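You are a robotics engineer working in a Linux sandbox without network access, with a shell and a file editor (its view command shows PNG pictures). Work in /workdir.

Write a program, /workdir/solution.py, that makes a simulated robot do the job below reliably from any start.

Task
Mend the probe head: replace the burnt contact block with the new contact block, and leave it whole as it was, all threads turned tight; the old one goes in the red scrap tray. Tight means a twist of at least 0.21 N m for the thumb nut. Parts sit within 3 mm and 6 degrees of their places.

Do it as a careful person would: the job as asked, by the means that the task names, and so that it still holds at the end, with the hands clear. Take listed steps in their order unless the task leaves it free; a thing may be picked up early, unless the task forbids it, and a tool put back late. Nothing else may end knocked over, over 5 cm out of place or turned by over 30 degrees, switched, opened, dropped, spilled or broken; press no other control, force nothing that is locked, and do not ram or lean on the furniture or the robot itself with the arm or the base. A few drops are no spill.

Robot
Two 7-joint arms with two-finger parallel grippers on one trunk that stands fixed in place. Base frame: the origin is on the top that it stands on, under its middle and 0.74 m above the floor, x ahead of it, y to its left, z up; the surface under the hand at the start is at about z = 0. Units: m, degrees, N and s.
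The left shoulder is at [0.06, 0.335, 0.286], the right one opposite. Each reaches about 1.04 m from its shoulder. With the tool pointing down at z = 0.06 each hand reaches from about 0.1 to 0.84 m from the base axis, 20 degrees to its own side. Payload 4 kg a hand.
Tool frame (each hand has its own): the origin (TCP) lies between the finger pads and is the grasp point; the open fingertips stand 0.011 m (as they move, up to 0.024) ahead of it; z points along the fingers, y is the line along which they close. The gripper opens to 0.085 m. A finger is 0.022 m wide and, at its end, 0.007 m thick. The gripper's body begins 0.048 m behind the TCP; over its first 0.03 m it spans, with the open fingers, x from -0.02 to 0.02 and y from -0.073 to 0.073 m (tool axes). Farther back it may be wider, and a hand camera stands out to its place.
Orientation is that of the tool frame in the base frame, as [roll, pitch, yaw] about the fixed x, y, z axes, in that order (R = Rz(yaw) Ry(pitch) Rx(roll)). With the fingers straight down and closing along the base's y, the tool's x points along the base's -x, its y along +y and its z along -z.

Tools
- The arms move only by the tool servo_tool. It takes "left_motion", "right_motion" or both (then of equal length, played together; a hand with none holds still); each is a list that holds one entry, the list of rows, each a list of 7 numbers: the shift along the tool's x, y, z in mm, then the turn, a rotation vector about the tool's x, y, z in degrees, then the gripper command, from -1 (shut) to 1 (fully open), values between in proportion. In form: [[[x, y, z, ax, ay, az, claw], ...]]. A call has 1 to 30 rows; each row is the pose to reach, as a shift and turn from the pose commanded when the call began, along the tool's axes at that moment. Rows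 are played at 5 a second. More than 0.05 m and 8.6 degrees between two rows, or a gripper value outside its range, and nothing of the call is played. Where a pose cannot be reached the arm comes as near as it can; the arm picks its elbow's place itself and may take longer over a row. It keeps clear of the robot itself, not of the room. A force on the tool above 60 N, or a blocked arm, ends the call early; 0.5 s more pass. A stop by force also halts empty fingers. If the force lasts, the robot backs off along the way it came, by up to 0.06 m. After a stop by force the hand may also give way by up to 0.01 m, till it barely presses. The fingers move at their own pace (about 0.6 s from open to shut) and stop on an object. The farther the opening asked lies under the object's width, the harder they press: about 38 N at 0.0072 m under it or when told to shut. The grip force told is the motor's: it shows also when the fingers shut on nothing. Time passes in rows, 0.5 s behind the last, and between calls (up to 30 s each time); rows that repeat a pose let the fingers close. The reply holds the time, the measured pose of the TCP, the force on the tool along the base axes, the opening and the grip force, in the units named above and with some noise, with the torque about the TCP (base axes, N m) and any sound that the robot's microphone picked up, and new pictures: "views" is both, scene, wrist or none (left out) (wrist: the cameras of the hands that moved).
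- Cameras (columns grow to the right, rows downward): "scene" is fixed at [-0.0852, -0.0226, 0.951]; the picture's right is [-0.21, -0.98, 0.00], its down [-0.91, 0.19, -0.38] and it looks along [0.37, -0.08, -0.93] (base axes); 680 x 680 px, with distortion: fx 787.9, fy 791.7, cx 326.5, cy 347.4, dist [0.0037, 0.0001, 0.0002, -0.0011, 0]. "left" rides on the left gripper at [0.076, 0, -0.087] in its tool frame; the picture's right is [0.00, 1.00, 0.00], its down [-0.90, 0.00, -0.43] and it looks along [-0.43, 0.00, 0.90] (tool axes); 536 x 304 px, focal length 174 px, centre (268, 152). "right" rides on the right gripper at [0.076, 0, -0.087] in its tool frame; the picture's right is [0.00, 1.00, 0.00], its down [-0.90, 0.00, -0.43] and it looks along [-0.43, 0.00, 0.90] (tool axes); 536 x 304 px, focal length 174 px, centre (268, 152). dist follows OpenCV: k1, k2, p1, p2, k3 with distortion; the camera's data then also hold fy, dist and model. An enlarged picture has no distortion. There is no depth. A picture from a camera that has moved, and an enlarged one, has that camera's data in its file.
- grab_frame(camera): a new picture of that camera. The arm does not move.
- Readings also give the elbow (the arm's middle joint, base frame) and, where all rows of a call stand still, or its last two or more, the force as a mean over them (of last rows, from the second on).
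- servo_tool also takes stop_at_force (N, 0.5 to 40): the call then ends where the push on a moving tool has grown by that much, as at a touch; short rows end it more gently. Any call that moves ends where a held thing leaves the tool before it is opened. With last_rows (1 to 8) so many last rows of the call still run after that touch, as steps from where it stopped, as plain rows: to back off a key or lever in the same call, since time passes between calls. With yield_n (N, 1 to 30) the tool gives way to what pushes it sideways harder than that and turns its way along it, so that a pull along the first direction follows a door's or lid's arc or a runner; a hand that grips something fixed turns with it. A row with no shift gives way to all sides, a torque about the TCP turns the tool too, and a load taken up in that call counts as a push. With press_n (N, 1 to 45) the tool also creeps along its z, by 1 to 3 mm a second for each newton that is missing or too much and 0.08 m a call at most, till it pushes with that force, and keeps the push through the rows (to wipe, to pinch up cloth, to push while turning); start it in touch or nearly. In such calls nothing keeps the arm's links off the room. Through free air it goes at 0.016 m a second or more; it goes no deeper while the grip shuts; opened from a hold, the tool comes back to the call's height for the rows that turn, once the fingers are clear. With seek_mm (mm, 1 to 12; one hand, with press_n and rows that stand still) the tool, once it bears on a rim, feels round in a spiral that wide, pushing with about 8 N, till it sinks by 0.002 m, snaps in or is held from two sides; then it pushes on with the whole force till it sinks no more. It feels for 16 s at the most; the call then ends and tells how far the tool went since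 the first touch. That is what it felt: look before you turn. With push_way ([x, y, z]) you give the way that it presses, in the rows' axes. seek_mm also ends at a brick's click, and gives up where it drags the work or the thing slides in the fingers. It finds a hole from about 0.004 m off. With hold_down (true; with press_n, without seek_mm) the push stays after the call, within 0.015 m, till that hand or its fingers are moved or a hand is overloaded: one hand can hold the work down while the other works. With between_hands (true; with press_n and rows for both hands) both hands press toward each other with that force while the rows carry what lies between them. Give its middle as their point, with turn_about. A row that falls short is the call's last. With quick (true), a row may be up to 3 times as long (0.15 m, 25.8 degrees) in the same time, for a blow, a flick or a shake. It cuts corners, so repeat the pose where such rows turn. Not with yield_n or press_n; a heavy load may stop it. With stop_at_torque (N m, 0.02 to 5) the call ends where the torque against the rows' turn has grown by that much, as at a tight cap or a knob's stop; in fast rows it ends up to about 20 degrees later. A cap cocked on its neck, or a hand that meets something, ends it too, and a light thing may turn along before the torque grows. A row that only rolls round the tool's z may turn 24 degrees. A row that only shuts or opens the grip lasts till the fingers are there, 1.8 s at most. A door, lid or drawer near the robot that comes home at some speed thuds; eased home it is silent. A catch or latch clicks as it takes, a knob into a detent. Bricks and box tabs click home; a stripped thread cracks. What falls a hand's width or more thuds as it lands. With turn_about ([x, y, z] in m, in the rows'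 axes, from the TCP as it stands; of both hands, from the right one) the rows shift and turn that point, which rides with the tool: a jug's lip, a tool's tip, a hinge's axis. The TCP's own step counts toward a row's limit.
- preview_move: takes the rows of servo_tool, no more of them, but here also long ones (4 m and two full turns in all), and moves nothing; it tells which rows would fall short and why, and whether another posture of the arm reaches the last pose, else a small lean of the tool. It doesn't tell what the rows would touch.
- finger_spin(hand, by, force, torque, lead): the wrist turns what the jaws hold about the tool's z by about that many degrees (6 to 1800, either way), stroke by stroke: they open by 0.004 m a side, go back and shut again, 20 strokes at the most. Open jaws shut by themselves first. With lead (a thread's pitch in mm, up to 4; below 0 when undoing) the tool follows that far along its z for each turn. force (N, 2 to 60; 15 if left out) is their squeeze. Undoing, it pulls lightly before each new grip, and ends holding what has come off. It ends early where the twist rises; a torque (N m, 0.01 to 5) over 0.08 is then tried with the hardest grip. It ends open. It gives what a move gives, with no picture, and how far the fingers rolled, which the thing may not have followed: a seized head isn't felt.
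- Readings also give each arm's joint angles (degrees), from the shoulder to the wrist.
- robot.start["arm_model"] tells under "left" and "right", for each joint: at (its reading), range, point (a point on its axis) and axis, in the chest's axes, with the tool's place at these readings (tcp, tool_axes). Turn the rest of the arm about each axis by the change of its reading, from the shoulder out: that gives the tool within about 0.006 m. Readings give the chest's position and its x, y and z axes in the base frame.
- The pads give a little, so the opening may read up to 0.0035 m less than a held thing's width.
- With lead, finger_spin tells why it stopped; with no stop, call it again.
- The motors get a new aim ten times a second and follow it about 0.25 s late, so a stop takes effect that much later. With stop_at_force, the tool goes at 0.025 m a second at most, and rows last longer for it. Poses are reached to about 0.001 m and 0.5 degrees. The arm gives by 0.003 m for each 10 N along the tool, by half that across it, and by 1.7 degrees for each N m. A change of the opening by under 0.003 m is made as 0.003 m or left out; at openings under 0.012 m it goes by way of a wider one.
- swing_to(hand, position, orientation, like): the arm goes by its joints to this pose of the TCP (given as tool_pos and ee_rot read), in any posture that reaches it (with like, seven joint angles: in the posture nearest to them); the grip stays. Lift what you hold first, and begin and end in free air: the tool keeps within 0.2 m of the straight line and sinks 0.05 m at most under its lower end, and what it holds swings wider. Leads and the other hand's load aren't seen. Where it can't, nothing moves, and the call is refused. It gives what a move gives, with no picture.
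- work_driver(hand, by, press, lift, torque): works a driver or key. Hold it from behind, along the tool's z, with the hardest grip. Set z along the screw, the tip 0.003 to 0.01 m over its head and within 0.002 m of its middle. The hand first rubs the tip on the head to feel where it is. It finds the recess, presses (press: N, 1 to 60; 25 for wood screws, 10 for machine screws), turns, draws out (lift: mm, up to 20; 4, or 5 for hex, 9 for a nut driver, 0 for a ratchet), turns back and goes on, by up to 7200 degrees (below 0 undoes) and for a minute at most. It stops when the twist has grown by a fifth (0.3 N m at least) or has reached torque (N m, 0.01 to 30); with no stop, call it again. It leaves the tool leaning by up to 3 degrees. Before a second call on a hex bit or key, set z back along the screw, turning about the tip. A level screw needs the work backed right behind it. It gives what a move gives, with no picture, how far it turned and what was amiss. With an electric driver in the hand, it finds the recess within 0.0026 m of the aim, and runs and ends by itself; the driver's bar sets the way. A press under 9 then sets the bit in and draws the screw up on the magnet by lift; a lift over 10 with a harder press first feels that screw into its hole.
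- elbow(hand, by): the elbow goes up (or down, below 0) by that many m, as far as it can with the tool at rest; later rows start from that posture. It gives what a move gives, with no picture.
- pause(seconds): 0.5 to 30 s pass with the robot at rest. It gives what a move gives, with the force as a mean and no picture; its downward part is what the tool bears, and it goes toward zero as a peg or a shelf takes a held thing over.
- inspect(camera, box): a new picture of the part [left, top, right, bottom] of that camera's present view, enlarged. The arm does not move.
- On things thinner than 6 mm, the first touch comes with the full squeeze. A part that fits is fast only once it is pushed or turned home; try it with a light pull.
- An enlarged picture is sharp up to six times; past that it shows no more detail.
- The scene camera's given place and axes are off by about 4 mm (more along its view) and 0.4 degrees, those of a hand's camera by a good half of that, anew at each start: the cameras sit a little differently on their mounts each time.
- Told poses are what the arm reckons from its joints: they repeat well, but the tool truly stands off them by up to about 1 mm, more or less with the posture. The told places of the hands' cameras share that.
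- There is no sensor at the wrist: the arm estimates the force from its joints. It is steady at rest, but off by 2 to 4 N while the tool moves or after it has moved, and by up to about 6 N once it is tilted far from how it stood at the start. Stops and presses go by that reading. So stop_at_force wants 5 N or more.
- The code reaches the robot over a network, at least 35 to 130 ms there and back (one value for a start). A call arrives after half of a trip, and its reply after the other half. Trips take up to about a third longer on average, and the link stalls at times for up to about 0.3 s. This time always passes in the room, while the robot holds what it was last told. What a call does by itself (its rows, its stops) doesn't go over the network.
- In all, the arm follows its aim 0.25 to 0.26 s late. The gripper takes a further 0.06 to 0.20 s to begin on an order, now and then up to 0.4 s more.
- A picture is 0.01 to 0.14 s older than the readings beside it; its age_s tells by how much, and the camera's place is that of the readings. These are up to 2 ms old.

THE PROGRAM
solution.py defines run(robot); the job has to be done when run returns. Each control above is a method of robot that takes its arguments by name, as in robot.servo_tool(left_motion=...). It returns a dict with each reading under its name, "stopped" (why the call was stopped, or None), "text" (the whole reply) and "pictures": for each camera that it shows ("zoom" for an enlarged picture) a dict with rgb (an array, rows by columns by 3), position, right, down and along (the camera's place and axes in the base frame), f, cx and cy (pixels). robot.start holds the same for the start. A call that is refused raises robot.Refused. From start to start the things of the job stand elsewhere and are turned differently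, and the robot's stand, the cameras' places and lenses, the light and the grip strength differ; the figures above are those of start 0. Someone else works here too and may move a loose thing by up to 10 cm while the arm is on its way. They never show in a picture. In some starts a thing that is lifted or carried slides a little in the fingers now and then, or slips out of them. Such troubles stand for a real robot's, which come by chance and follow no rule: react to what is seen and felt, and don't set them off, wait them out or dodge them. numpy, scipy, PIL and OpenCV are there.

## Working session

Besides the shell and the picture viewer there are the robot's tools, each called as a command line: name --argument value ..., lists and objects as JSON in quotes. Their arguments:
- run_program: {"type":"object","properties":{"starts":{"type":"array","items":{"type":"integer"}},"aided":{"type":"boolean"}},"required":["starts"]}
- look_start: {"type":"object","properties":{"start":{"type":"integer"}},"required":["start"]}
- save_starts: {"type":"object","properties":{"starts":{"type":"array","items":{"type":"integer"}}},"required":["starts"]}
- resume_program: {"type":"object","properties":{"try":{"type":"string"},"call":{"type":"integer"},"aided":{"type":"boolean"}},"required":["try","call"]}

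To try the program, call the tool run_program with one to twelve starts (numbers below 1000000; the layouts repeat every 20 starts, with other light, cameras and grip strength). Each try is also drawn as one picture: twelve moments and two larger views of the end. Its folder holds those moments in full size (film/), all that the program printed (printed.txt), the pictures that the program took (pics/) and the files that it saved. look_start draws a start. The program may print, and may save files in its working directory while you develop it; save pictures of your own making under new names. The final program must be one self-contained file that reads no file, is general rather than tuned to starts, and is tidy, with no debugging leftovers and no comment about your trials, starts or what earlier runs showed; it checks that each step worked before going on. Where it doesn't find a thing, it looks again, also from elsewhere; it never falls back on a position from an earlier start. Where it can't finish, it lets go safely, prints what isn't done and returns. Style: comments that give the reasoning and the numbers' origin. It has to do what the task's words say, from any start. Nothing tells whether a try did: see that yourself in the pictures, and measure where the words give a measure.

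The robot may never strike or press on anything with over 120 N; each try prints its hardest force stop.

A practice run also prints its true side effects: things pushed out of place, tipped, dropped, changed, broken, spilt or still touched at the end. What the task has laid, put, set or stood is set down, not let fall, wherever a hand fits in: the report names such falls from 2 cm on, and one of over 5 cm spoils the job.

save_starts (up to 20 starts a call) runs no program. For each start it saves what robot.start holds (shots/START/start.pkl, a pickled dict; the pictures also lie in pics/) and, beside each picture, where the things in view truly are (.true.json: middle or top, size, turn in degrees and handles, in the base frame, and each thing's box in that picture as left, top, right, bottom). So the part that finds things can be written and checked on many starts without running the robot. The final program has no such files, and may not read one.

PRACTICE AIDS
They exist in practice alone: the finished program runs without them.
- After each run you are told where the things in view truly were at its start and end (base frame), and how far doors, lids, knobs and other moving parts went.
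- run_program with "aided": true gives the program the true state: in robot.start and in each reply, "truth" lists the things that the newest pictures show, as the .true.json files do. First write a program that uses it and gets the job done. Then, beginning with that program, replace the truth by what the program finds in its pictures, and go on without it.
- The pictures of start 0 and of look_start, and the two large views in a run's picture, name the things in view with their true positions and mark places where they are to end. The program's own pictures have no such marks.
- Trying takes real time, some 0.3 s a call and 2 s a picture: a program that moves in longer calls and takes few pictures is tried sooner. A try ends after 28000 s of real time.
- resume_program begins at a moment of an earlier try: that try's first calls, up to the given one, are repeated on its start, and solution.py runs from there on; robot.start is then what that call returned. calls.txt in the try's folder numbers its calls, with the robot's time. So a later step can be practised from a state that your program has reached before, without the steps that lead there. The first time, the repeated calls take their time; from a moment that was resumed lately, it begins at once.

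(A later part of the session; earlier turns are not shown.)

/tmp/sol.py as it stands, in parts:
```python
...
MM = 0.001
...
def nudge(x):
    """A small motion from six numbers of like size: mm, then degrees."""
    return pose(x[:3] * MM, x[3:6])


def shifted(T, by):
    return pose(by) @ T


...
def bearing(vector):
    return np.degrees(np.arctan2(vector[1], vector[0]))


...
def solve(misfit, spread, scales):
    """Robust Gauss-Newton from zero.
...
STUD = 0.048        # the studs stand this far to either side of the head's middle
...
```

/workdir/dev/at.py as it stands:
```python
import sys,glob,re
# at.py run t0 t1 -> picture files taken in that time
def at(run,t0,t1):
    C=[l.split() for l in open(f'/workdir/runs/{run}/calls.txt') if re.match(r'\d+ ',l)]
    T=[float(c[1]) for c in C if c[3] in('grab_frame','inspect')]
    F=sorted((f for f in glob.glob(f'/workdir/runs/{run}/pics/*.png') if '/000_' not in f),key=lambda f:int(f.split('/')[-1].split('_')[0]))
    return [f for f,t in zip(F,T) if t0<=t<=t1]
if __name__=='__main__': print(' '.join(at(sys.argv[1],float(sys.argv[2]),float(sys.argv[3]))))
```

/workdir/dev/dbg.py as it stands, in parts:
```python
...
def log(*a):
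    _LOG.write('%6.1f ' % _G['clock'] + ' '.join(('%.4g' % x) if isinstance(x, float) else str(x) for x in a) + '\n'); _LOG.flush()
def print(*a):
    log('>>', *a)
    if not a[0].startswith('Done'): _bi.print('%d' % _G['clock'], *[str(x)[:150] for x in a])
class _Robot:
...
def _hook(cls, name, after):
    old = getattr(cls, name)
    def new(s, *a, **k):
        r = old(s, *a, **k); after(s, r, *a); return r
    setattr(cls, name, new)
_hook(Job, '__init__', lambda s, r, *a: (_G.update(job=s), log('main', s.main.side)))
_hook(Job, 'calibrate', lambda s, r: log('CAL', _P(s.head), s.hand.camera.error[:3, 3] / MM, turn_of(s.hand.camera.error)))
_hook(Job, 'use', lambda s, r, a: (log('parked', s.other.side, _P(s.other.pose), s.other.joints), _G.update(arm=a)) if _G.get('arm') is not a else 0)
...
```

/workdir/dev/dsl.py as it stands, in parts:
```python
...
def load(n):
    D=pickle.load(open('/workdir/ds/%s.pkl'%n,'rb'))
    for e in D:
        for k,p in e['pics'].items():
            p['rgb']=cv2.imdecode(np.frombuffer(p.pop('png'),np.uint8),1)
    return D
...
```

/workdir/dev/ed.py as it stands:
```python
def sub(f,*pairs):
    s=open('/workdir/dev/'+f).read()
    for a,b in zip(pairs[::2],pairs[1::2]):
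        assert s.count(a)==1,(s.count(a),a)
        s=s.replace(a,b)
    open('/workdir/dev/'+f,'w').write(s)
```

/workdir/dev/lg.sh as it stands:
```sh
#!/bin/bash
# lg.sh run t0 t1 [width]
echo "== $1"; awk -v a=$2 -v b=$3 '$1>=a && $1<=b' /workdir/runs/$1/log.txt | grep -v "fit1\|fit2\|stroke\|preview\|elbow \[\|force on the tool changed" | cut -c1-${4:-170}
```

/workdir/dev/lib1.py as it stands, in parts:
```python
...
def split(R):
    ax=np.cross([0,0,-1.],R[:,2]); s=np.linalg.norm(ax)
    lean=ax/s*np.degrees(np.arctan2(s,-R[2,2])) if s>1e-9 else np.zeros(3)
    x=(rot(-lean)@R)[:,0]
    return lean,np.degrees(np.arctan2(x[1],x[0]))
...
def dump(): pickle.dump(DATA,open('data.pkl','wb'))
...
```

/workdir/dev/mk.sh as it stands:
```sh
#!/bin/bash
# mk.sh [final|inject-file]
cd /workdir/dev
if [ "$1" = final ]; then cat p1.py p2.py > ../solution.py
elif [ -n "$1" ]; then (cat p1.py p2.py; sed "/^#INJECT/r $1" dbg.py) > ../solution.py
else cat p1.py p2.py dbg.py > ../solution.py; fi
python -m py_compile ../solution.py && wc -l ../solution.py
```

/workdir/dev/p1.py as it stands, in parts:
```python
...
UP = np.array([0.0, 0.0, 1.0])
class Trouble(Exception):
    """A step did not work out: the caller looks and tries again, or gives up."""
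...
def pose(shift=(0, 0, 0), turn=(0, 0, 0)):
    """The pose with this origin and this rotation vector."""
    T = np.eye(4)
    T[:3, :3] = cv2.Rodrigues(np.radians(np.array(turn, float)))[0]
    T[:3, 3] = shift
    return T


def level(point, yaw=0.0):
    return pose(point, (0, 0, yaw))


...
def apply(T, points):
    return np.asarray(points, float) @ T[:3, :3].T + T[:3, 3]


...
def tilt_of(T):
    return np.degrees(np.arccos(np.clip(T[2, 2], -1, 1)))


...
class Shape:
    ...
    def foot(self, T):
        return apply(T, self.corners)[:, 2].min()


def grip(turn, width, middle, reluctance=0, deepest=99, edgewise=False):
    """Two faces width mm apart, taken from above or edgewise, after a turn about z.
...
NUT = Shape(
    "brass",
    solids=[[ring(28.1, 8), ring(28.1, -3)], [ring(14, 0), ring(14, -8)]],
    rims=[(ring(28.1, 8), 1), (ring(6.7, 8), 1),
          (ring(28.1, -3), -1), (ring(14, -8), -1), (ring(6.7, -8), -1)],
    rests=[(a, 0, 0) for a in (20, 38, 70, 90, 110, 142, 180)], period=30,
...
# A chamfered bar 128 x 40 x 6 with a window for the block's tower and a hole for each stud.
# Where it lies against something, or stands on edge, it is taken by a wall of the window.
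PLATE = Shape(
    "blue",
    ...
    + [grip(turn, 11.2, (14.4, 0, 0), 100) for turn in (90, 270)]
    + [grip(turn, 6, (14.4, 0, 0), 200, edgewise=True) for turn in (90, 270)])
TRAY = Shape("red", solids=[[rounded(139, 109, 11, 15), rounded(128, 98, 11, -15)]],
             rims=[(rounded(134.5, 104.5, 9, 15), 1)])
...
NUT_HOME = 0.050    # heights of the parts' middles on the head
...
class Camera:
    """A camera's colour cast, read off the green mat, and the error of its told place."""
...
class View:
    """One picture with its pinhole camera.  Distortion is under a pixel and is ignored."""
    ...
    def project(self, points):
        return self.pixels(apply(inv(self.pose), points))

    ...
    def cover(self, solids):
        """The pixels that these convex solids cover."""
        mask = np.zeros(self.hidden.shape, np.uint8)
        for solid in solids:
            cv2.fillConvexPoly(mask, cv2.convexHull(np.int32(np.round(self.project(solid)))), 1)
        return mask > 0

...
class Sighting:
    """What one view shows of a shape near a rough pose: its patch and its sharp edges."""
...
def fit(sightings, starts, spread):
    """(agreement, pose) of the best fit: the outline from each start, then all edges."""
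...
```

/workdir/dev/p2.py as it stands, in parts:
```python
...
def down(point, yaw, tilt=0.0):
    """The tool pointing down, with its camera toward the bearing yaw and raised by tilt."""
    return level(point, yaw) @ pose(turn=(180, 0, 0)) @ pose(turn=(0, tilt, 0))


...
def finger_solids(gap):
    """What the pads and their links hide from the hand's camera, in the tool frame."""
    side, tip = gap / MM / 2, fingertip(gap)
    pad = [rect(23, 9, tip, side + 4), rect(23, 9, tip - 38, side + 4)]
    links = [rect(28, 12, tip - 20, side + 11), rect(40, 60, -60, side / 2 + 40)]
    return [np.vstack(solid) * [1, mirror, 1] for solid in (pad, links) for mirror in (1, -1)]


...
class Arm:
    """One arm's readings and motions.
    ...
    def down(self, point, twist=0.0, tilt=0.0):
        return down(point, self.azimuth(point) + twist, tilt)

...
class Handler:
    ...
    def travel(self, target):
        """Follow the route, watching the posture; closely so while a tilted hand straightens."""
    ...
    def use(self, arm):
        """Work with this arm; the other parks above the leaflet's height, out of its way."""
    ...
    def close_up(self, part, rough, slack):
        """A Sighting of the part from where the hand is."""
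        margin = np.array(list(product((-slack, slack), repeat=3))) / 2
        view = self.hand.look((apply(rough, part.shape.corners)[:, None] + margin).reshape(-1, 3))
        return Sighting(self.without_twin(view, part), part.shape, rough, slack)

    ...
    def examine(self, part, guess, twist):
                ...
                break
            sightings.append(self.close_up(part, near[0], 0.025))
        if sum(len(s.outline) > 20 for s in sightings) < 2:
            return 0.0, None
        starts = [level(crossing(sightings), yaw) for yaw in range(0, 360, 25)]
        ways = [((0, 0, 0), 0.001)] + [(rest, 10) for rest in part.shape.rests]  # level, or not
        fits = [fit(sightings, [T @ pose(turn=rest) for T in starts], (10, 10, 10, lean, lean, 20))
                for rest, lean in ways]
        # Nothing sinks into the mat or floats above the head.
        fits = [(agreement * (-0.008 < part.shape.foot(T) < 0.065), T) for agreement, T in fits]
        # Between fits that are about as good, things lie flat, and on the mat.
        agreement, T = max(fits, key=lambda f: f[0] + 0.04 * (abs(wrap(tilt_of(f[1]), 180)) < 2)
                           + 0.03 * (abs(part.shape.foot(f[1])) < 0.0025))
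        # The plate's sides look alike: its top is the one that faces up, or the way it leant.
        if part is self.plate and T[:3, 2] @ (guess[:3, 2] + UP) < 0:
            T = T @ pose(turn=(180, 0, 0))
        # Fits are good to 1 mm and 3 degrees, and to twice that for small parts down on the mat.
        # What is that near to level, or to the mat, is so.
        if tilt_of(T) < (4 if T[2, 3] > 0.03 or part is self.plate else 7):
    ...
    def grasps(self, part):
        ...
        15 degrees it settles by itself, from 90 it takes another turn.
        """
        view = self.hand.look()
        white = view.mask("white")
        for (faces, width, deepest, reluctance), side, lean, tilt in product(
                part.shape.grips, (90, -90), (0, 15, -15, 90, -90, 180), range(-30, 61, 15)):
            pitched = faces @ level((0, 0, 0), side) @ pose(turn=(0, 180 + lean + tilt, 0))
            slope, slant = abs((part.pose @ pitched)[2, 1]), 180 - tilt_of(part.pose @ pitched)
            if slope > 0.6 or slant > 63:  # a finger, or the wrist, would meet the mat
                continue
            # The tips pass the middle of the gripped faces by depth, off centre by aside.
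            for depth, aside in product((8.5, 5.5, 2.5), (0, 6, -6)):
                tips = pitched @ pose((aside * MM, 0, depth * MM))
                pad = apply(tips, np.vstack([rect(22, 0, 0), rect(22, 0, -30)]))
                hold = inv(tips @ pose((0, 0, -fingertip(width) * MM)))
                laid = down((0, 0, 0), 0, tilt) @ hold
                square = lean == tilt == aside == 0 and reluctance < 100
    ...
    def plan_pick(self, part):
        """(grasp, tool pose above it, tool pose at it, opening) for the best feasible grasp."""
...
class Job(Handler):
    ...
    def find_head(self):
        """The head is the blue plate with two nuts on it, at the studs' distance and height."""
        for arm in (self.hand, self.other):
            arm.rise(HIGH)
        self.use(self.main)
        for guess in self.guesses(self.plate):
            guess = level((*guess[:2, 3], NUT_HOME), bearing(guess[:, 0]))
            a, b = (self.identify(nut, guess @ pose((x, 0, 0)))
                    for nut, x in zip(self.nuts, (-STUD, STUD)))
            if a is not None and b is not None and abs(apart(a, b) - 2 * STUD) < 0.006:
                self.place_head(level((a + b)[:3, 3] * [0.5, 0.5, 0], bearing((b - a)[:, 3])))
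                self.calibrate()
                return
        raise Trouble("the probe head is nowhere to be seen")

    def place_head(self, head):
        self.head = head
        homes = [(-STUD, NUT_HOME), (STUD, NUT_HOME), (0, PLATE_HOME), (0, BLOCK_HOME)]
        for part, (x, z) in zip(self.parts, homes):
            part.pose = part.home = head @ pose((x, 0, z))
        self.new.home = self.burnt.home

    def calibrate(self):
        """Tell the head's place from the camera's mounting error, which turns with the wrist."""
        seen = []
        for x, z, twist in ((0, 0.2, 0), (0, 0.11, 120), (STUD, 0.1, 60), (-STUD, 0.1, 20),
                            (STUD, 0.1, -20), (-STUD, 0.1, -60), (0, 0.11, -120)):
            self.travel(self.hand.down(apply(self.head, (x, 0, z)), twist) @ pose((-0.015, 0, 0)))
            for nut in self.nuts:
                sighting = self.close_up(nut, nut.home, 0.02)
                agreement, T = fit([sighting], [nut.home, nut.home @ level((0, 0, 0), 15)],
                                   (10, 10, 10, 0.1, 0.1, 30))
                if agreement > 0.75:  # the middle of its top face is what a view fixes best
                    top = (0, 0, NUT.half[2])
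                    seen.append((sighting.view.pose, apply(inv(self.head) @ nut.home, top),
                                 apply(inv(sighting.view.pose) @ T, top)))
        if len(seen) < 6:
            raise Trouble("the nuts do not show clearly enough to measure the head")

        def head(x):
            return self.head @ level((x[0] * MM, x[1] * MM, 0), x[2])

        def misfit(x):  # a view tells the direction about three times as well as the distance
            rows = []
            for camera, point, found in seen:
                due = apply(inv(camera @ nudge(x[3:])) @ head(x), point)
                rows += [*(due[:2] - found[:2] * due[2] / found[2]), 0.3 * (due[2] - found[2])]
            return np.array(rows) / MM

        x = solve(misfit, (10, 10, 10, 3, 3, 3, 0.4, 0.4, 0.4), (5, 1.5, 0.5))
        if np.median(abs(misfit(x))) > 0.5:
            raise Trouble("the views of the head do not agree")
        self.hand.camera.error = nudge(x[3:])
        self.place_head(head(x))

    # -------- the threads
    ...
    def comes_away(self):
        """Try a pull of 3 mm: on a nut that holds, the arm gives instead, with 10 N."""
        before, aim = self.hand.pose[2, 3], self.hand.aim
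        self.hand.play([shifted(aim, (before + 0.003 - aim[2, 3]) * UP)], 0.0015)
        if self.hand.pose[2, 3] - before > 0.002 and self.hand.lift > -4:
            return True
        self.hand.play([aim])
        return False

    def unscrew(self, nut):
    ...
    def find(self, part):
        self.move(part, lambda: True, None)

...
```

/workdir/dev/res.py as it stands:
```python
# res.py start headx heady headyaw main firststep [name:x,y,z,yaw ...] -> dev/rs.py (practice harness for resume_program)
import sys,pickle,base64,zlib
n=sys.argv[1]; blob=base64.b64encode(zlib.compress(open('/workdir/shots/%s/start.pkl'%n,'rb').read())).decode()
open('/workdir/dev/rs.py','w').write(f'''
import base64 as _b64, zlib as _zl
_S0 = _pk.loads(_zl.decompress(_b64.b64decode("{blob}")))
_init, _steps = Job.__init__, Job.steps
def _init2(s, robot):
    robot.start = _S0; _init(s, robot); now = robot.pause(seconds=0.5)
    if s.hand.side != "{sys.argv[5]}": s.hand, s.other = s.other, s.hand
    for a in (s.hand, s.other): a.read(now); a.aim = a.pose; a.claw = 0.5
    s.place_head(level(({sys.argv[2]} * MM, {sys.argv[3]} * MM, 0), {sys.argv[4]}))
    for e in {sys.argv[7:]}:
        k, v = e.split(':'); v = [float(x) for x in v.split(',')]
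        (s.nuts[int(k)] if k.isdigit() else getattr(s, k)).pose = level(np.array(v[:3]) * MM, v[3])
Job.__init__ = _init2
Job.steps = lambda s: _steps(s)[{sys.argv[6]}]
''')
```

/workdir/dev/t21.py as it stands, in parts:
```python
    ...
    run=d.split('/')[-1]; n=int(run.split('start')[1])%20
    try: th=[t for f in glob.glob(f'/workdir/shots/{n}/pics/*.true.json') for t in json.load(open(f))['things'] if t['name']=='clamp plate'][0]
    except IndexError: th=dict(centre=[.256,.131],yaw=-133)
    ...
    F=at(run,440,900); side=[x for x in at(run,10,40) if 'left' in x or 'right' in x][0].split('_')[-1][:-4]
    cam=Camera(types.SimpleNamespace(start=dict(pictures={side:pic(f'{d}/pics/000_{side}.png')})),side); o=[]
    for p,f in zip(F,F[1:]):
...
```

```bash
cd /workdir && for r in 83 88; do grep "fit1\|EXAM\|>>" runs/032_start$r/log.txt | cut -c1-120; done; grep -h CAL runs/032_*/log.txt; dev/lg.sh 032_start95 735 790
```

```text
  16.1 EXAM first thumb nut 0 0.75 [350.9  85.9  43.9] y172.6 t0.0
  24.3 EXAM second thumb nut 0 0.76 [362.7 181.2  44.1] y-7.1 t0.0
  30.2 fit1 thumb nut 0.85 [350.4  86.5  43.3] y112.7 t0.0 ERR [-2.6  1.5 -6.7] y-0.3 t0
  30.2 fit1 thumb nut 0.78 [362.3 181.6  42.3] y82.1 t0.0 ERR [-2.7  0.6 -7.7] y-0.9 t0
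  35.0 fit1 thumb nut 0.79 [353.2  84.   43.9] y112.6 t0.0 ERR [ 0.2 -1.  -6.1] y-0.4 t0
  35.0 fit1 thumb nut 0.73 [365.4 179.2  43. ] y112.7 t0.0 ERR [ 0.4 -1.8 -7. ] y-0.3 t0
  37.6 fit1 thumb nut 0.87 [351.2  84.2  43.5] y82.9 t0.0 ERR [-1.8 -0.8 -6.5] y-0.1 t0
  37.6 fit1 thumb nut 0.75 [363.5 179.3  43.2] y112.9 t0.0 ERR [-1.5 -1.7 -6.8] y-0.1 t0
  40.1 fit1 thumb nut 0.76 [350.9  84.9  42.9] y82.6 t0.0 ERR [-2.1 -0.1 -7.1] y-0.4 t0
  40.1 fit1 thumb nut 0.56 [363.4 179.8  45.7] y82.7 t0.0 ERR [-1.6 -1.2 -4.3] y-0.3 t0
  42.3 fit1 thumb nut 0.47 [347.1  79.1  46.1] y82.4 t0.0 ERR [-5.9 -5.9 -3.9] y-0.6 t0
  42.3 fit1 thumb nut 0.75 [363.  181.3  43.3] y82.9 t0.0 ERR [-2.   0.3 -6.7] y-0.1 t0
  46.1 fit1 thumb nut 0.84 [352.   87.   43.7] y82.9 t0.0 ERR [-1.   2.  -6.3] y-0.1 t0
  46.1 fit1 thumb nut 0.82 [364.3 181.9  44.5] y82.8 t0.0 ERR [-0.7  0.9 -5.5] y-0.2 t0
  48.7 fit1 thumb nut 0.88 [353.7  87.   43.6] y82.8 t0.0 ERR [ 0.7  2.  -6.4] y-0.2 t0
  48.7 fit1 thumb nut 0.80 [365.9 182.1  43.8] y82.9 t0.0 ERR [ 0.9  1.1 -6.2] y-0.1 t0
  48.7 >> Stopped: the views of the head do not agree.  Not done: find the probe head; find the new block; take off the 
  24.1 EXAM first thumb nut 0 0.79 [400.8  61.3  55.9] y-17.1 t0.0
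  32.1 EXAM second thumb nut 0 0.80 [494.8  83.3  56.2] y43.2 t0.0
  37.7 fit1 thumb nut 0.86 [401.4  61.3  56.9] y13.1 t0.0 ERR [ 1.4 -3.7  6.9] y0.1 t0
  37.7 fit1 thumb nut 0.87 [494.7  82.9  57. ] y12.9 t0.0 ERR [ 0.7 -4.1  7. ] y-0.1 t0
  42.3 fit1 thumb nut 0.79 [402.7  66.8  56.4] y13.0 t0.0 ERR [2.7 1.8 6.4] y0.0 t0
  42.3 fit1 thumb nut 0.79 [496.1  88.4  56.3] y13.1 t0.0 ERR [2.1 1.4 6.3] y0.1 t0
  44.9 fit1 thumb nut 0.93 [403.7  64.   56.7] y43.1 t0.0 ERR [ 3.7 -1.   6.7] y0.1 t0
  44.9 fit1 thumb nut 0.69 [494.8  84.1  51.9] y43.0 t0.0 ERR [ 0.8 -2.9  1.9] y-0.0 t0
  47.3 fit1 thumb nut 0.62 [397.5  63.5  48.4] y33.2 t0.0 ERR [-2.5 -1.5 -1.6] y-9.8 t0
  47.3 fit1 thumb nut 0.85 [495.9  83.2  55.8] y13.2 t0.0 ERR [ 1.9 -3.8  5.8] y0.2 t0
  49.5 fit1 thumb nut 0.74 [400.4  61.1  56.6] y42.9 t0.0 ERR [ 0.4 -3.9  6.6] y-0.1 t0
  49.5 fit1 thumb nut 0.81 [493.8  82.7  56.6] y42.7 t0.0 ERR [-0.2 -4.3  6.6] y-0.3 t0
  53.2 fit1 thumb nut 0.83 [397.7  62.   56.8] y13.0 t0.0 ERR [-2.3 -3.   6.8] y0.0 t0
  53.2 fit1 thumb nut 0.86 [491.2  83.8  56.3] y13.0 t0.0 ERR [-2.8 -3.2  6.3] y0.0 t0
  56.0 fit1 thumb nut 0.84 [397.   65.3  55.8] y12.7 t0.0 ERR [-3.   0.3  5.8] y-0.3 t0
  56.0 fit1 thumb nut 0.83 [490.5  86.8  56.3] y13.1 t0.0 ERR [-3.5 -0.2  6.3] y0.1 t0
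  56.0 >> Stopped: the views of the head do not agree.  Not done: find the probe head; find the new block; take off the 
  64.9 CAL [280.5 145.9   0. ] y93.5 t0.0 [-2.6 -0.4 -4.5] [-0.  -0.1  0.1]
  66.9 CAL [311.5  25.1   0. ] y76.6 t0.0 [ 1.7 -2.6  2.3] [0.1 0.  0. ]
  51.2 CAL [262.8 202.5   0. ] y97.0 t0.0 [-0.5 -0.1 -2.8] [ 0.1 -0.1 -0. ]
  49.9 CAL [255.3 130.7   0. ] y47.3 t0.0 [ 0.4 -2.1 -1.4] [ 0.1 -0.  -0. ]
  53.0 CAL [276.7 143.6   0. ] y104.6 t0.0 [ 0.1 -0.7 -2.5] [-0.  -0.1 -0. ]
  62.8 CAL [342.9 180.1   0. ] y78.1 t0.0 [-0.9  1.8  4.2] [-0.1  0.1  0. ]
  57.2 CAL [348.8  56.2   0. ] y79.8 t0.0 [ 1.5  0.7 -4.1] [ 0.1 -0.  -0.1]
  52.2 CAL [255.7 184.5   0. ] y101.7 t0.0 [-0.5  0.5 -2.7] [-0.  -0.1 -0.1]
  52.8 CAL [308.8 187.1   0. ] y91.3 t0.0 [-2.3 -0.6 -0.8] [-0.  -0.2  0. ]
  52.1 CAL [252.3 146.9   0. ] y103.9 t0.0 [-3.3 -0.  -2.1] [-0.  -0.1  0. ]
== 032_start95
 738.5 EXAM clamp plate 0 0.87 [ 370.5 -274.5    3. ] y10.8 t0.0
 738.5 PICK clamp plate w 0.04 tilt 0 sq True [ 370.5 -274.5   22.8] y10.8 t180.0 twist 0 gap 0.058 hold [ 0.  -0.  19.8] y-0.0 t180.0
 744.9 still clamp plate True
 750.7 closed 0.04 F 47.5 [0.2 0.5 0.3] fz 0.1
 757.5 servo_tool [63 41 -7 89  6 50 30] ['stopped in row 18 (right hand): the held thing left the tool; the commanded pose is now the measured one']
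 757.5 >>   stopped in row 18 (right hand): the held thing left the tool; the commanded pose is now the measured one
 765.3 EXAM clamp plate 0 0.79 [247.2 145.   49.8] y-74.4 t44.8
 765.3 >>   the right hand cannot get at the clamp plate
 775.1 parked right [ 358.4 -340.3  420.3] y-1.4 t179.8 [23.5, -2.8, 24.3, 88.3, 1.1, 94.4, -0.6]
 784.8 EXAM clamp plate 0 0.81 [245.6 146.4  49.5] y-74.0 t44.4
 784.8 >>   the left hand cannot get at the clamp plate
```

```bash
cd /workdir && dev/lg.sh 032_start73 1025 1135 150; awk '$1>=1055 && $1<=1112' runs/032_start73/log.txt | grep fit1 | awk 'NR%9==1' | cut -c1-120; dev/lg.sh 032_start73 1596 1690 150;  awk '$1>=1800 && $1<=2070' runs/032_start73/log.txt | grep "fit1\|TOUCH\|pull" | tail -18 | cut -c1-120
```

```text
== 032_start73
1025.4 still clamp plate True
1031.3 closed 0.0399 F 46.9 [ 0.2 -0.5  0.7] fz 0.1
1044.0 TOUCH clamp plate [ 0.7 -0.4  1.4] fz 1.7 hold [-0.3 -1.6 19. ] y179.8 t179.7
1052.6 EXAM clamp plate 0 0.76 [311.1  25.5  40.2] y76.4 t0.0
1052.6 >> Done: fit the clamp plate
1060.1 EXAM first thumb nut 0 0.97 [182.8  87.1   8. ] y-104.1 t0.0
1060.1 PICK first thumb nut w 0.027 tilt 0 sq True [182.8  87.1  25.5] y-59.1 t180.0 twist 4 gap 0.045 hold [ 0.   0.  17.5] y45.0 t180.0
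1067.7 still first thumb nut True
1073.4 closed 0.0261 F 46.8 [-0.3  0.1 -0.2] fz 0.4
1087.9 TOUCH first thumb nut [0.7 0.2 3.2] fz 1.2 hold [ 1.  -1.3 15.9] y68.4 t179.1
1092.9 TOUCH first thumb nut [-0.2 -0.1  3.4] fz 0.7 hold [ 0.6 -1.8 15.7] y68.0 t179.1
1097.6 TOUCH first thumb nut [-0.1  0.1  3.3] fz 1.9 hold [ 0.7 -1.7 15.6] y68.4 t179.1
1102.5 TOUCH first thumb nut [0.  0.3 3.1] fz 1.1 hold [ 0.7 -1.3 15.9] y68.1 t179.1
1107.3 TOUCH first thumb nut [ 0.4 -0.2  3.2] fz 0.8 hold [ 0.7 -1.6 15.8] y68.1 t179.1
1112.2 TOUCH first thumb nut [0.3 0.2 3.4] fz 0.3 hold [ 0.4 -1.4 15.6] y68.4 t179.1
1112.2 >>   the first thumb nut does not go home
1124.6 TOUCH first thumb nut [ 0.1 -0.   0.9] fz 1.2 hold [ 0.4 -1.4 15.6] y68.4 t179.1
1132.4 EXAM first thumb nut 0 0.97 [215.4  -0.6   8. ] y136.8 t0.0
1132.4 PICK first thumb nut w 0.027 tilt 0 sq True [215.4  -0.6  25.5] y-58.2 t180.0 twist 6 gap 0.045 hold [ 0.  -0.  17.5] y165.0 t180.0
1081.7 fit1 thumb nut 0.93 [299.5 -20.6  79.5] y6.9 t0.7 ERR [-1.5 -0.6  0.5] y-0.1 t1
1084.0 fit1 thumb nut 0.93 [299.8 -21.7  67.5] y-0.3 t0.1 ERR [-1.2 -0.7  0.5] y-0.3 t0
1088.9 fit1 thumb nut 0.91 [299.3 -21.5  68.5] y0.5 t0.3 ERR [-1.7 -0.5  0.5] y0.5 t0
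1093.9 fit1 thumb nut 0.90 [301.1 -21.4  68.1] y-0.4 t0.2 ERR [-1.9 -0.4  1.1] y-0.4 t0
1098.7 fit1 thumb nut 0.92 [299.9 -22.2  68.3] y0.4 t0.2 ERR [-2.1 -0.2  1.3] y0.4 t0
1103.5 fit1 thumb nut 0.91 [300.  -20.1  67.8] y-0.1 t0.5 ERR [-2.  -0.1  0.8] y-0.1 t1
1108.4 fit1 thumb nut 0.93 [299.9 -22.6  68.4] y-0.3 t0.3 ERR [-2.1 -0.6  0.4] y-0.3 t0
== 032_start73
1607.5 TOUCH first thumb nut [-0.3  0.   1.1] fz 1.8 hold [-0.6 -1.8 16.4] y-81.5 t178.8
1615.7 EXAM first thumb nut 0 0.97 [229.4  79.4   8. ] y-4.7 t0.0
1615.7 PICK first thumb nut w 0.027 tilt 0 sq True [229.4  79.4  25.5] y-49.7 t180.0 twist 6 gap 0.045 hold [ 0.   0.  17.5] y-45.0 t180.0
1623.1 still first thumb nut True
1628.6 closed 0.0261 F 46.4 [ 0.6 -0.1 -0.3] fz 1
1641.2 TOUCH first thumb nut [-0.1  0.2  3.8] fz 1.2 hold [-0.9 -1.7 15.8] y-51.2 t178.0
1645.8 TOUCH first thumb nut [ 0.4 -0.6  3.5] fz 1.3 hold [-0.8 -1.7 15.9] y-51.6 t178.1
1650.7 TOUCH first thumb nut [0. 0. 3.] fz 1.5 hold [-0.9 -1.5 16.5] y-51.2 t178.2
1655.7 TOUCH first thumb nut [-1.2 -1.3  0.7] fz 1.3 hold [-0.6 -1.5 15.8] y-51.2 t178.2
1671.3 pull False 71.9/1 71.9/-9 71.9/-0
1682.1 closed 0.0271 F 47.1 [0.2 0.2 0.6] fz 1.1
1879.3 fit1 thumb nut 0.55 [319.9  70.8  71.4] y38.9 t27.5 ERR [-4.1 -1.2  3.4] y8.9 t0
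1879.3 fit1 thumb nut 0.66 [322.   69.8  66.1] y37.4 t18.2 ERR [-2.  -2.2 -1.9] y7.4 t0
1879.3 fit1 thumb nut 0.69 [322.2  71.5  68.3] y30.2 t28.8 ERR [-1.8 -0.5  0.3] y0.2 t0
1879.3 fit1 thumb nut 0.62 [323.6  71.2  67.7] y21.0 t27.1 ERR [-0.4 -0.8 -0.3] y-9.0 t0
1883.0 TOUCH second thumb nut [-1.2 -0.8  0.3] fz 1.3 hold [ 0.1 -1.5 16.4] y35.9 t179.3
1898.4 pull False 71.9/4 71.9/-4 71.9/4
1907.5 fit1 thumb nut 0.94 [320.6  70.6  56.6] y-2.2 t0.3 ERR [-1.4 -0.4  1.6] y-1.2 t0
1924.7 fit1 thumb nut 0.92 [320.6  70.6  56.1] y-4.1 t0.3 ERR [-1.4 -0.4  2.1] y-2.1 t0
1942.2 fit1 thumb nut 0.90 [320.5  70.6  55.4] y22.0 t0.2 ERR [-1.5 -0.4  1.4] y0.0 t0
1960.5 fit1 thumb nut 0.88 [320.6  70.7  54.7] y-23.1 t0.3 ERR [-1.4 -0.3  1.7] y-0.1 t0
1977.3 fit1 thumb nut 0.87 [320.9  70.7  54.1] y-7.9 t0.2 ERR [-1.1 -0.3  2.1] y1.1 t0
1995.0 fit1 thumb nut 0.86 [320.6  70.7  53.7] y9.4 t0.2 ERR [-1.4 -0.3  1.7] y2.4 t0
2013.9 fit1 thumb nut 0.85 [320.4  70.7  52.9] y-35.8 t0.3 ERR [-1.6  0.7  1.9] y1.2 t0
2030.5 fit1 thumb nut 0.85 [320.6  70.6  52.5] y-11.7 t0.3 ERR [-1.4  0.6  1.5] y0.3 t0
2038.0 fit1 thumb nut 0.86 [320.8  70.7  52.3] y-12.9 t0.3 ERR [-1.2  0.7  1.3] y1.1 t0
2045.1 fit1 thumb nut 0.84 [320.6  70.7  52.4] y13.8 t0.3 ERR [-1.4  0.7  1.4] y1.8 t0
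2053.6 fit1 thumb nut 0.90 [320.7  70.6  52.1] y23.4 t0.3 ERR [-1.3  0.6  1.1] y0.4 t0
2060.5 fit1 thumb nut 0.88 [320.7  70.7  52.2] y-26.9 t0.3 ERR [-1.3  0.7  1.2] y1.1 t0
```

```bash
cd /workdir/dev && cat p1.py p2.py > /tmp/sol.py && ls -d ../runs/*/pics | wc -l && cat > t22.py <<'E'
# collect the calibration close-ups of all runs; fit from the nominal and from the first look's pose
import sys; sys.path.insert(0,'/tmp')
from sol import *; import json,glob,types,pickle,re,os
from multiprocessing import Pool
cv2.setNumThreads(1)
def pic(f):
    d=json.load(open(f[:-3]+'json')); d['rgb']=cv2.imread(f)[...,::-1].copy(); return d
def one(d):
    run=d.split('/')[-1]; n=int(run.split('start')[1])%20
    N=[t['centre'] for f in glob.glob(f'/workdir/shots/{n}/pics/*.true.json') for t in json.load(open(f))['things'] if t['name']=='thumb nut'] or [[.2885,.1665,.05],[.2235,.096,.05]]
    F=sorted((f for f in glob.glob(d+'/pics/*.png') if '/000_' not in f),key=lambda f:int(f.split('/')[-1].split('_')[0]))
    s=''.join('z' if 'zoom' in f else 'w' for f in F); k=s.find('z'*15)
    if k<0 or k>30: return None
    side=F[k-1].split('_')[-1][:-4]
    cam=Camera(types.SimpleNamespace(start=dict(pictures={side:pic(f'{d}/pics/000_{side}.png')})),side)
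    st=pickle.load(open('/workdir/shots/0/start.pkl','rb')); mount=Arm(types.SimpleNamespace(start=st),side).mount
    out=[]; dz=0
    for f in F[k+1:k+15]:
        v=View(pic(f),cam); tool=v.pose@inv(mount); v.hidden=v.cover([apply(tool,x) for x in finger_solids(0.085)])
        c=np.array(min(N,key=lambda c:norm(v.project(c)-v.size/2))); c[2]=NUT_HOME; H=level(c); S=Sighting(v,NUT,H,0.02)
        q0,T0=fit([S],[H,H@level((0,0,0),15)],(10,10,10,0.1,0.1,30))
        q,T=fit([S],[H@level((0,0,z),a) for a in (0,15) for z in (0,.007,-.007)],(10,10,10,0.1,0.1,30))
        out.append(dict(cam=v.pose,true=c,q0=q0,T0=T0,q=q,T=T,f=f))
    return run,side,out
with Pool(2) as p: R=[r for r in p.map(one,[x[:-5] for x in sorted(glob.glob('/workdir/runs/*/pics'))]) if r]
pickle.dump(R,open('/tmp/cal.pkl','wb')); print(len(R))
E
time OMP_NUM_THREADS=1 python t22.py
```

```text
78
72
real	1m31.453s
user	2m45.466s
sys	0m4.962s
```

```bash
cd /workdir/dev && cat > t23.py <<'E'
import sys; sys.path.insert(0,'/tmp')
from sol import *; import pickle
np.set_printoptions(precision=1,suppress=True,linewidth=200)
R=pickle.load(open('/tmp/cal.pkl','rb'))
def cal(out,key,spread,scales,thr=0.75,wz=0.3):
    a,b=out[0]['true'],out[1]['true']; H=level((a+b)*[.5,.5,0],bearing(b-a)); top=(0,0,NUT.half[2])
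    H0=shifted(H,(out[0]['T'][:3,3]-a)*[1,1,0])
    seen=[(o['cam'],np.array([STUD*(1 if k%2 else -1),0,NUT_HOME+top[2]]),apply(inv(o['cam'])@o['T'+key],top)) for k,o in enumerate(out) if o['q'+key]>thr]
    head=lambda x:H0@level((x[0]*MM,x[1]*MM,0),x[2])
    def misfit(x):
        rows=[]
        for camera,point,found in seen:
            due=apply(inv(camera@nudge(x[3:]))@head(x),point)
            rows+=[*(due[:2]-found[:2]*due[2]/found[2]),wz*(due[2]-found[2])]
        return np.array(rows)/MM
    x=solve(misfit,spread,scales); r=abs(misfit(x))
    return len(seen),x,np.median(r),np.percentile(r,90),(head(x)-H)[:2,3]/MM
if __name__=='__main__':
  A=[]
  for run,side,out in R:
    o=cal(out,'0',(10,10,10,3,3,3,.4,.4,.4),(5,1.5,.5)); n=cal(out,'',(30,30,30,30,30,30,.4,.4,.4),(5,2.5,1.2,.6))
    d=norm(o[1][3:6]-n[1][3:6]); A.append((d,o[2],n[2],o[3],n[3],norm(o[4]),norm(n[4]),*n[1][3:],o[0],n[0]))
    if d>1.1 or n[2]>0.25: print(run,side[0],'old',o[0],o[1][3:6],'%.2f %.2f'%o[2:4],o[4],'new',n[0],n[1][3:],'%.2f %.2f'%n[2:4],n[4])
  A=np.array(A); np.set_printoptions(precision=2); print(A.mean(0),A.std(0),A.max(0),A.min(0),sep='\n')
E
python t23.py
```

```text
023_start73 l old 13 [ 2.1 -3.   2.3] 0.15 1.13 [0.4 0.7] new 13 [ 3.2 -3.9  2.4  0.  -0.  -0. ] 0.06 0.13 [ 0.  -0.3]
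032_start73 l old 14 [ 1.7 -2.7  2.3] 0.19 1.68 [0.4 1.1] new 14 [ 3.4 -3.9  2.4 -0.  -0.1 -0. ] 0.06 0.24 [-0.1 -0.3]
032_start83 r old 9 [ 0.6  1.1 -0.5] 1.35 2.10 [-0.7  1.1] new 9 [ 1.5  2.1 -6.1 -0.1  0.1  0. ] 0.08 0.41 [-0.5  0.2]
032_start88 l old 11 [-0.9 -0.1  0.7] 1.74 2.73 [-0.7 -0.8] new 11 [-2.2 -0.4  6.9  0.   0.  -0. ] 0.06 0.16 [ 0.  -0.8]
[ 0.49  0.13  0.08  0.35  0.24  0.52  0.48 -0.32 -0.25 -1.38 -0.    0.   -0.01 11.38 11.49]
[0.97 0.24 0.02 0.41 0.07 0.35 0.32 1.61 1.34 2.68 0.05 0.05 0.05 1.57 1.4 ]
[ 6.28  1.74  0.13  2.73  0.48  1.36  1.36  3.49  2.47  6.87  0.1   0.1   0.11 14.   14.  ]
[ 0.04  0.05  0.05  0.15  0.13  0.04  0.03 -3.75 -3.91 -6.11 -0.12 -0.1  -0.15  7.    7.  ]
```

```bash
cd /workdir/dev && python - <<'E'
from t23 import *
np.set_printoptions(precision=2)
ref=[cal(o,'',(30,)*6+(.4,)*3,(5,2.5,1.2,.6)) for _,_,o in R]
for key,thr in (('0',.75),('',.75),('',.7),('',.65),('',.6),('',.4),('0',.65)):
    N=[cal(o,key,(30,)*6+(.4,)*3,(5,2.5,1.2,.6),thr) for _,_,o in R]
    print(key,thr,'min n',min(n[0] for n in N),'max med %.2f'%max(n[2] for n in N),'max diff %.2f'%max(norm(n[1][3:6]-r[1][3:6]) for n,r in zip(N,ref)),'head %.2f'%np.mean([norm(n[4]) for n in N]))
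E
python - <<'E'
from ed import sub
sub('p2.py',
'''                self.calibrate()
                return
''','''                if any(self.calibrate(turn) for turn in (0, 15, -15)):
                    return
                raise Trouble("the views of the probe head do not agree")
''',
'''    def calibrate(self):
        """Tell the head's place from the camera's mounting error, which turns with the wrist."""
''','''    def calibrate(self, turn):
        """Tell the head's place from the camera's mounting error, which turns with the wrist.

        Returns whether the views agree: to 0.3 mm, where 0.1 is usual.
        """
''',
'''            self.travel(self.hand.down(apply(self.head, (x, 0, z)), twist) @ pose((-0.015, 0, 0)))
            for nut in self.nuts:
                sighting = self.close_up(nut, nut.home, 0.02)
                agreement, T = fit([sighting], [nut.home, nut.home @ level((0, 0, 0), 15)],
                                   (10, 10, 10, 0.1, 0.1, 30))
                if agreement > 0.75:''','''            over = self.hand.down(apply(self.head, (x, 0, z)), twist + turn)
            self.travel(over @ pose((-0.015, 0, 0)))
            for nut in self.nuts:
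                sighting = self.close_up(nut, nut.home, 0.02)
                starts = [nut.home @ level(up * MM * UP, yaw)
                          for up in (0, 7, -7) for yaw in (0, 15)]
                agreement, T = fit([sighting], starts, (10, 10, 10, 0.1, 0.1, 30))
                if agreement > 0.65:''',
'''            raise Trouble("the nuts do not show clearly enough to measure the head")
''','''            return False
''',
'''        x = solve(misfit, (10, 10, 10, 3, 3, 3, 0.4, 0.4, 0.4), (5, 1.5, 0.5))
        if np.median(abs(misfit(x))) > 0.5:
            raise Trouble("the views of the head do not agree")
        self.hand.camera.error = nudge(x[3:])
        self.place_head(head(x))
''','''        # The views fix all but the camera's turn, which is told to within 0.4 degrees.
        x = solve(misfit, (30,) * 6 + (0.4,) * 3, (5, 2.5, 1.2, 0.6))
        if np.median(abs(misfit(x))) > 0.3:
            return False
        self.hand.camera.error = nudge(x[3:])
        self.place_head(head(x))
        return True
''',
'''        # Nothing sinks into the mat or floats above the head.
        fits = [(agreement * (-0.008 < part.shape.foot(T) < 0.065), T) for agreement, T in fits]
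''','''        # Nothing floats above the head, or sinks into the mat by more than the camera's error.
        lowest = -0.008 if self.hand is self.main else -0.014
        fits = [(agreement * (lowest < part.shape.foot(T) < 0.065), T) for agreement, T in fits]
''',
'''if slope > 0.6 or slant > 63:''','''if slope > 0.8 or slant > 63:''')
sub('dbg.py',"_hook(Job, 'calibrate', lambda s, r: log('CAL',","_hook(Job, 'calibrate', lambda s, r, t: log('CAL', r,")
E
cat p1.py p2.py > /tmp/sol.py
cat > t24.py <<'E'
import sys; sys.path.insert(0,'/tmp')
from sol import *; import pickle,types,re,time
Arm.jaws=lambda s,g:0; Arm.rise=lambda s,z:0; Arm.contorted=lambda s:False; Arm.can_reach=lambda *a:True; Arm.look=lambda s:s.camera.first
def tr(s,T): s.hand.pose=s.hand.aim=T
Job.travel=tr
def P(p,yaw,roll=0,pitch=0): return level(np.array(p)*MM,yaw)@pose(turn=(roll,pitch,0))
for s,head in ((15,P((252,147,0),-76)),(6,P((280,146,0),-87)),(8,P((447,76,0),-167))):
  rb=types.SimpleNamespace(start=pickle.load(open('../shots/%d/start.pkl'%s,'rb')),Refused=KeyError)
  j=Job(rb); j.place_head(head); j.nuts[0].pose=j.nuts[1].pose=j.burnt.pose=None; j.new.pose=j.new.home; part=j.plate
  for k in range(2):
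    j.use(j.other); o=[]
    for roll,y in ((45,-5),(-45,5),(30,-4),(-30,4),(65,-17),(-65,17)):
        part.pose=head@P((0,y,50 if abs(roll)<60 else 44),0,roll); t=time.time()
        try:
            g,a,G,gap=j.plan_pick(part); o.append('%d: w%d t%d sl%d'%(roll,g.width/MM,g.tilt,180-tilt_of(G)))
        except Trouble as e: o.append('%d: NO'%roll)
    print(s,j.hand.side,' | '.join(o),'%.1fs'%(time.time()-t))
E
python t24.py; cd ..; python mont.py /tmp/m.png 3 500 $(python dev/at.py 032_start95 758 785 | tr ' ' '\n' | sed -n '1p;2p;6p')
```

```text
0 0.75 min n 7 max med 0.12 max diff 0.16 head 0.48
 0.75 min n 7 max med 0.13 max diff 0.00 head 0.48
 0.7 min n 11 max med 0.15 max diff 0.17 head 0.48
 0.65 min n 11 max med 0.16 max diff 0.21 head 0.48
 0.6 min n 12 max med 0.16 max diff 0.24 head 0.48
 0.4 min n 13 max med 0.16 max diff 0.25 head 0.48
0 0.65 min n 10 max med 0.15 max diff 0.23 head 0.48
15 right 45: w40 t0 sl46 | -45: w40 t30 sl59 | 30: w40 t0 sl30 | -30: w40 t0 sl30 | 65: NO | -65: NO 0.3s
15 left 45: w40 t-15 sl52 | -45: w40 t15 sl52 | 30: w40 t0 sl33 | -30: w40 t0 sl30 | 65: NO | -65: NO 0.3s
6 right 45: w40 t0 sl45 | -45: w6 t0 sl45 | 30: w40 t0 sl30 | -30: w40 t0 sl30 | 65: NO | -65: NO 0.3s
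6 left 45: w40 t0 sl46 | -45: w6 t-15 sl46 | 30: w40 t0 sl33 | -30: w40 t0 sl30 | 65: NO | -65: NO 0.3s
8 left 45: w40 t0 sl45 | -45: w40 t0 sl45 | 30: w40 t0 sl30 | -30: w40 t0 sl30 | 65: NO | -65: NO 0.3s
8 right 45: w40 t0 sl46 | -45: w40 t0 sl45 | 30: w40 t0 sl30 | -30: w40 t0 sl30 | 65: NO | -65: NO 0.3s
```

View /tmp/m.png

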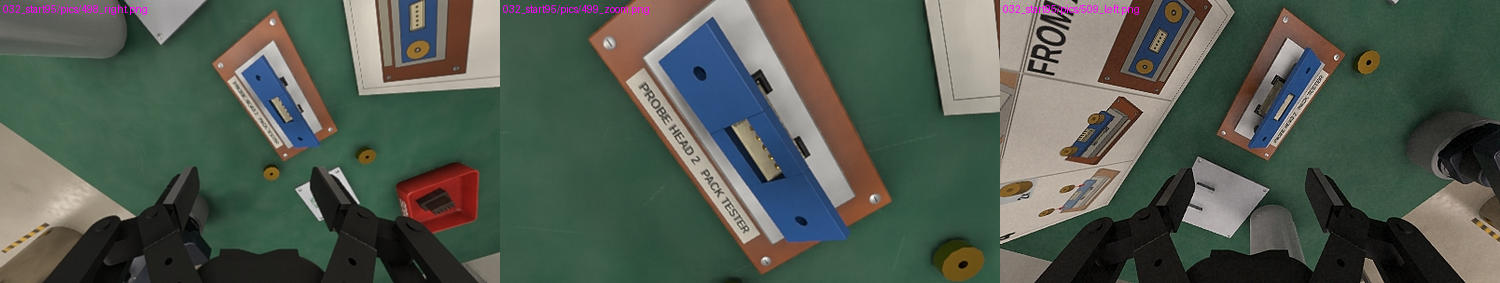

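```bash
cd /workdir/dev && python - <<'E'
from ed import sub
sub('p1.py','''    + [grip(turn, 6, (14.4, 0, 0), 200, edgewise=True) for turn in (90, 270)])
''','''    + [grip(turn, 6, (14.4, along, 0), 200 + abs(along), edgewise=True)
       for turn in (90, 270) for along in (0, 31, -31, 60, -60)])
''',
'''# Where it lies against something, or stands on edge, it is taken by a wall of the window.
''','''# Lying against something it is taken by a wall of the window, and on edge by its faces.
''')
sub('res.py','''        (s.nuts[int(k)]''','''        if k == 'cam': s.main.camera.error = pose(np.array(v) * MM); continue
        (s.nuts[int(k)]''')
E
cat p1.py p2.py > /tmp/sol.py; python t24.py | cut -c1-150; cd ..; awk '$2>756 && $2<763' runs/032_start95/calls.txt
```

```text
15 right 45: w40 t0 sl46 | -45: w40 t30 sl59 | 30: w40 t0 sl30 | -30: w40 t0 sl30 | 65: w6 t0 sl25 | -65: w6 t0 sl25 0.4s
15 left 45: w40 t-15 sl52 | -45: w40 t15 sl52 | 30: w40 t0 sl33 | -30: w40 t0 sl30 | 65: w6 t0 sl25 | -65: w6 t-15 sl28 0.4s
6 right 45: w40 t0 sl45 | -45: w6 t0 sl45 | 30: w40 t0 sl30 | -30: w40 t0 sl30 | 65: w6 t0 sl25 | -65: w6 t0 sl25 0.4s
6 left 45: w40 t0 sl46 | -45: w6 t-15 sl46 | 30: w40 t0 sl33 | -30: w40 t0 sl30 | 65: w6 t0 sl25 | -65: w6 t-15 sl28 0.4s
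8 left 45: w40 t0 sl45 | -45: w40 t0 sl45 | 30: w40 t0 sl30 | -30: w40 t0 sl30 | 65: w6 t0 sl25 | -65: w6 t0 sl25 0.4s
8 right 45: w40 t0 sl46 | -45: w40 t0 sl45 | 30: w40 t0 sl30 | -30: w40 t0 sl30 | 65: w6 t0 sl25 | -65: w6 t0 sl25 0.4s
446 757.5 s servo_tool
447 758.5 s servo_tool
448 759.5 s servo_tool
449 760.9 s servo_tool
450 761.0 s preview_move
```

save_starts --starts '[95]'

```text
shots/95: start.pkl, pics/000_scene.true.json, pics/000_right.true.json, pics/000_left.true.json
```

```bash
cd /workdir; python dev/res.py 95 252.3 146.9 103.9 right 7:8 cam:-3.5,0,-2.2 0:360,5,8,0 1:200,30,8,0 burnt:475,-149,21,-156 new:252,147,41,-76 tray:476,-149,15,-82 plate:247,145,20,0 && dev/mk.sh rs.py
```

```text
1562 ../solution.py
```

resume_program --try "032_start95" --call 449 --aided true

```text
start 95: the program ran to its end; ended at 805 s after 36 calls; force stops 0; side effects: none; picture: runs/034_start95/film.png
truly, at the start (base frame, m): new contact block middle [0.117, 0.043, 0.017], turned -114.0 degrees; clamp plate middle [0.252, 0.147, 0.039], turned -76.0 degrees; thumb nut middle [0.241, 0.193, 0.05], turned -76.0 degrees; thumb nut middle [0.264, 0.1, 0.05], turned -76.0 degrees; burnt contact block middle [0.252, 0.147, 0.04], turned -76.0 degrees; red scrap tray top [0.476, -0.149, 0.004], turned -82.0 degrees; leaflet middle [0.447, 0.326, 0.133], turned -87.0 degrees; red scrap tray middle [0.476, -0.149, 0.015], turned -82.0 degrees
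truly, at the end (base frame, m): new contact block middle [0.253, 0.147, 0.041], turned -75.0 degrees; clamp plate middle [0.253, 0.147, 0.039], turned -76.0 degrees; thumb nut middle [0.36, 0.005, 0.008], turned 26.0 degrees; thumb nut middle [0.2, 0.03, 0.008], turned 46.0 degrees; burnt contact block middle [0.475, -0.149, 0.021], turned -156.0 degrees; red scrap tray top [0.476, -0.149, 0.004], turned -82.0 degrees; leaflet middle [0.447, 0.326, 0.133], turned -87.0 degrees; red scrap tray middle [0.476, -0.149, 0.015], turned -82.0 degrees
clock 802 calls 36 real 572
```

save_starts --starts '[500,501,502,503,504,505,506,507,508,509,510,511,512,513,514,515,516,517,518,519]'

```text
shots/500: start.pkl, pics/000_scene.true.json, pics/000_right.true.json, pics/000_left.true.json
shots/501: start.pkl, pics/000_scene.true.json, pics/000_right.true.json, pics/000_left.true.json
shots/502: start.pkl, pics/000_scene.true.json, pics/000_right.true.json, pics/000_left.true.json
shots/503: start.pkl, pics/000_scene.true.json, pics/000_right.true.json, pics/000_left.true.json
shots/504: start.pkl, pics/000_scene.true.json, pics/000_right.true.json, pics/000_left.true.json
shots/505: start.pkl, pics/000_scene.true.json, pics/000_right.true.json, pics/000_left.true.json
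shots/506: start.pkl, pics/000_scene.true.json, pics/000_right.true.json, pics/000_left.true.json
shots/507: start.pkl, pics/000_scene.true.json, pics/000_right.true.json, pics/000_left.true.json
shots/508: start.pkl, pics/000_scene.true.json, pics/000_right.true.json, pics/000_left.true.json
shots/509: start.pkl, pics/000_scene.true.json, pics/000_right.true.json, pics/000_left.true.json
shots/510: start.pkl, pics/000_scene.true.json, pics/000_right.true.json, pics/000_left.true.json
shots/511: start.pkl, pics/000_scene.true.json, pics/000_right.true.json, pics/000_left.true.json
shots/512: start.pkl, pics/000_scene.true.json, pics/000_right.true.json, pics/000_left.true.json
shots/513: start.pkl, pics/000_scene.true.json, pics/000_right.true.json, pics/000_left.true.json
shots/514: start.pkl, pics/000_scene.true.json, pics/000_right.true.json, pics/000_left.true.json
shots/515: start.pkl, pics/000_scene.true.json, pics/000_right.true.json, pics/000_left.true.json
shots/516: start.pkl, pics/000_scene.true.json, pics/000_right.true.json, pics/000_left.true.json
shots/517: start.pkl, pics/000_scene.true.json, pics/000_right.true.json, pics/000_left.true.json
shots/518: start.pkl, pics/000_scene.true.json, pics/000_right.true.json, pics/000_left.true.json
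shots/519: start.pkl, pics/000_scene.true.json, pics/000_right.true.json, pics/000_left.true.json
```

save_starts --starts '[520,521,522,523,524,525,526,527,528,529,530,531,532,533,534,535,536,537,538,539]'

```text
shots/520: start.pkl, pics/000_scene.true.json, pics/000_right.true.json, pics/000_left.true.json
start 521: the simulator could not run this start; take another
shots/522: start.pkl, pics/000_scene.true.json, pics/000_right.true.json, pics/000_left.true.json
shots/523: start.pkl, pics/000_scene.true.json, pics/000_right.true.json, pics/000_left.true.json
shots/524: start.pkl, pics/000_scene.true.json, pics/000_right.true.json, pics/000_left.true.json
shots/525: start.pkl, pics/000_scene.true.json, pics/000_right.true.json, pics/000_left.true.json
shots/526: start.pkl, pics/000_scene.true.json, pics/000_right.true.json, pics/000_left.true.json
shots/527: start.pkl, pics/000_scene.true.json, pics/000_right.true.json, pics/000_left.true.json
shots/528: start.pkl, pics/000_scene.true.json, pics/000_right.true.json, pics/000_left.true.json
shots/529: start.pkl, pics/000_scene.true.json, pics/000_right.true.json, pics/000_left.true.json
shots/530: start.pkl, pics/000_scene.true.json, pics/000_right.true.json, pics/000_left.true.json
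shots/531: start.pkl, pics/000_scene.true.json, pics/000_right.true.json, pics/000_left.true.json
shots/532: start.pkl, pics/000_scene.true.json, pics/000_right.true.json, pics/000_left.true.json
shots/533: start.pkl, pics/000_scene.true.json, pics/000_right.true.json, pics/000_left.true.json
shots/534: start.pkl, pics/000_scene.true.json, pics/000_right.true.json, pics/000_left.true.json
shots/535: start.pkl, pics/000_scene.true.json, pics/000_right.true.json, pics/000_left.true.json
shots/536: start.pkl, pics/000_scene.true.json, pics/000_right.true.json, pics/000_left.true.json
shots/537: start.pkl, pics/000_scene.true.json, pics/000_right.true.json, pics/000_left.true.json
shots/538: start.pkl, pics/000_scene.true.json, pics/000_right.true.json, pics/000_left.true.json
shots/539: start.pkl, pics/000_scene.true.json, pics/000_right.true.json, pics/000_left.true.json
```

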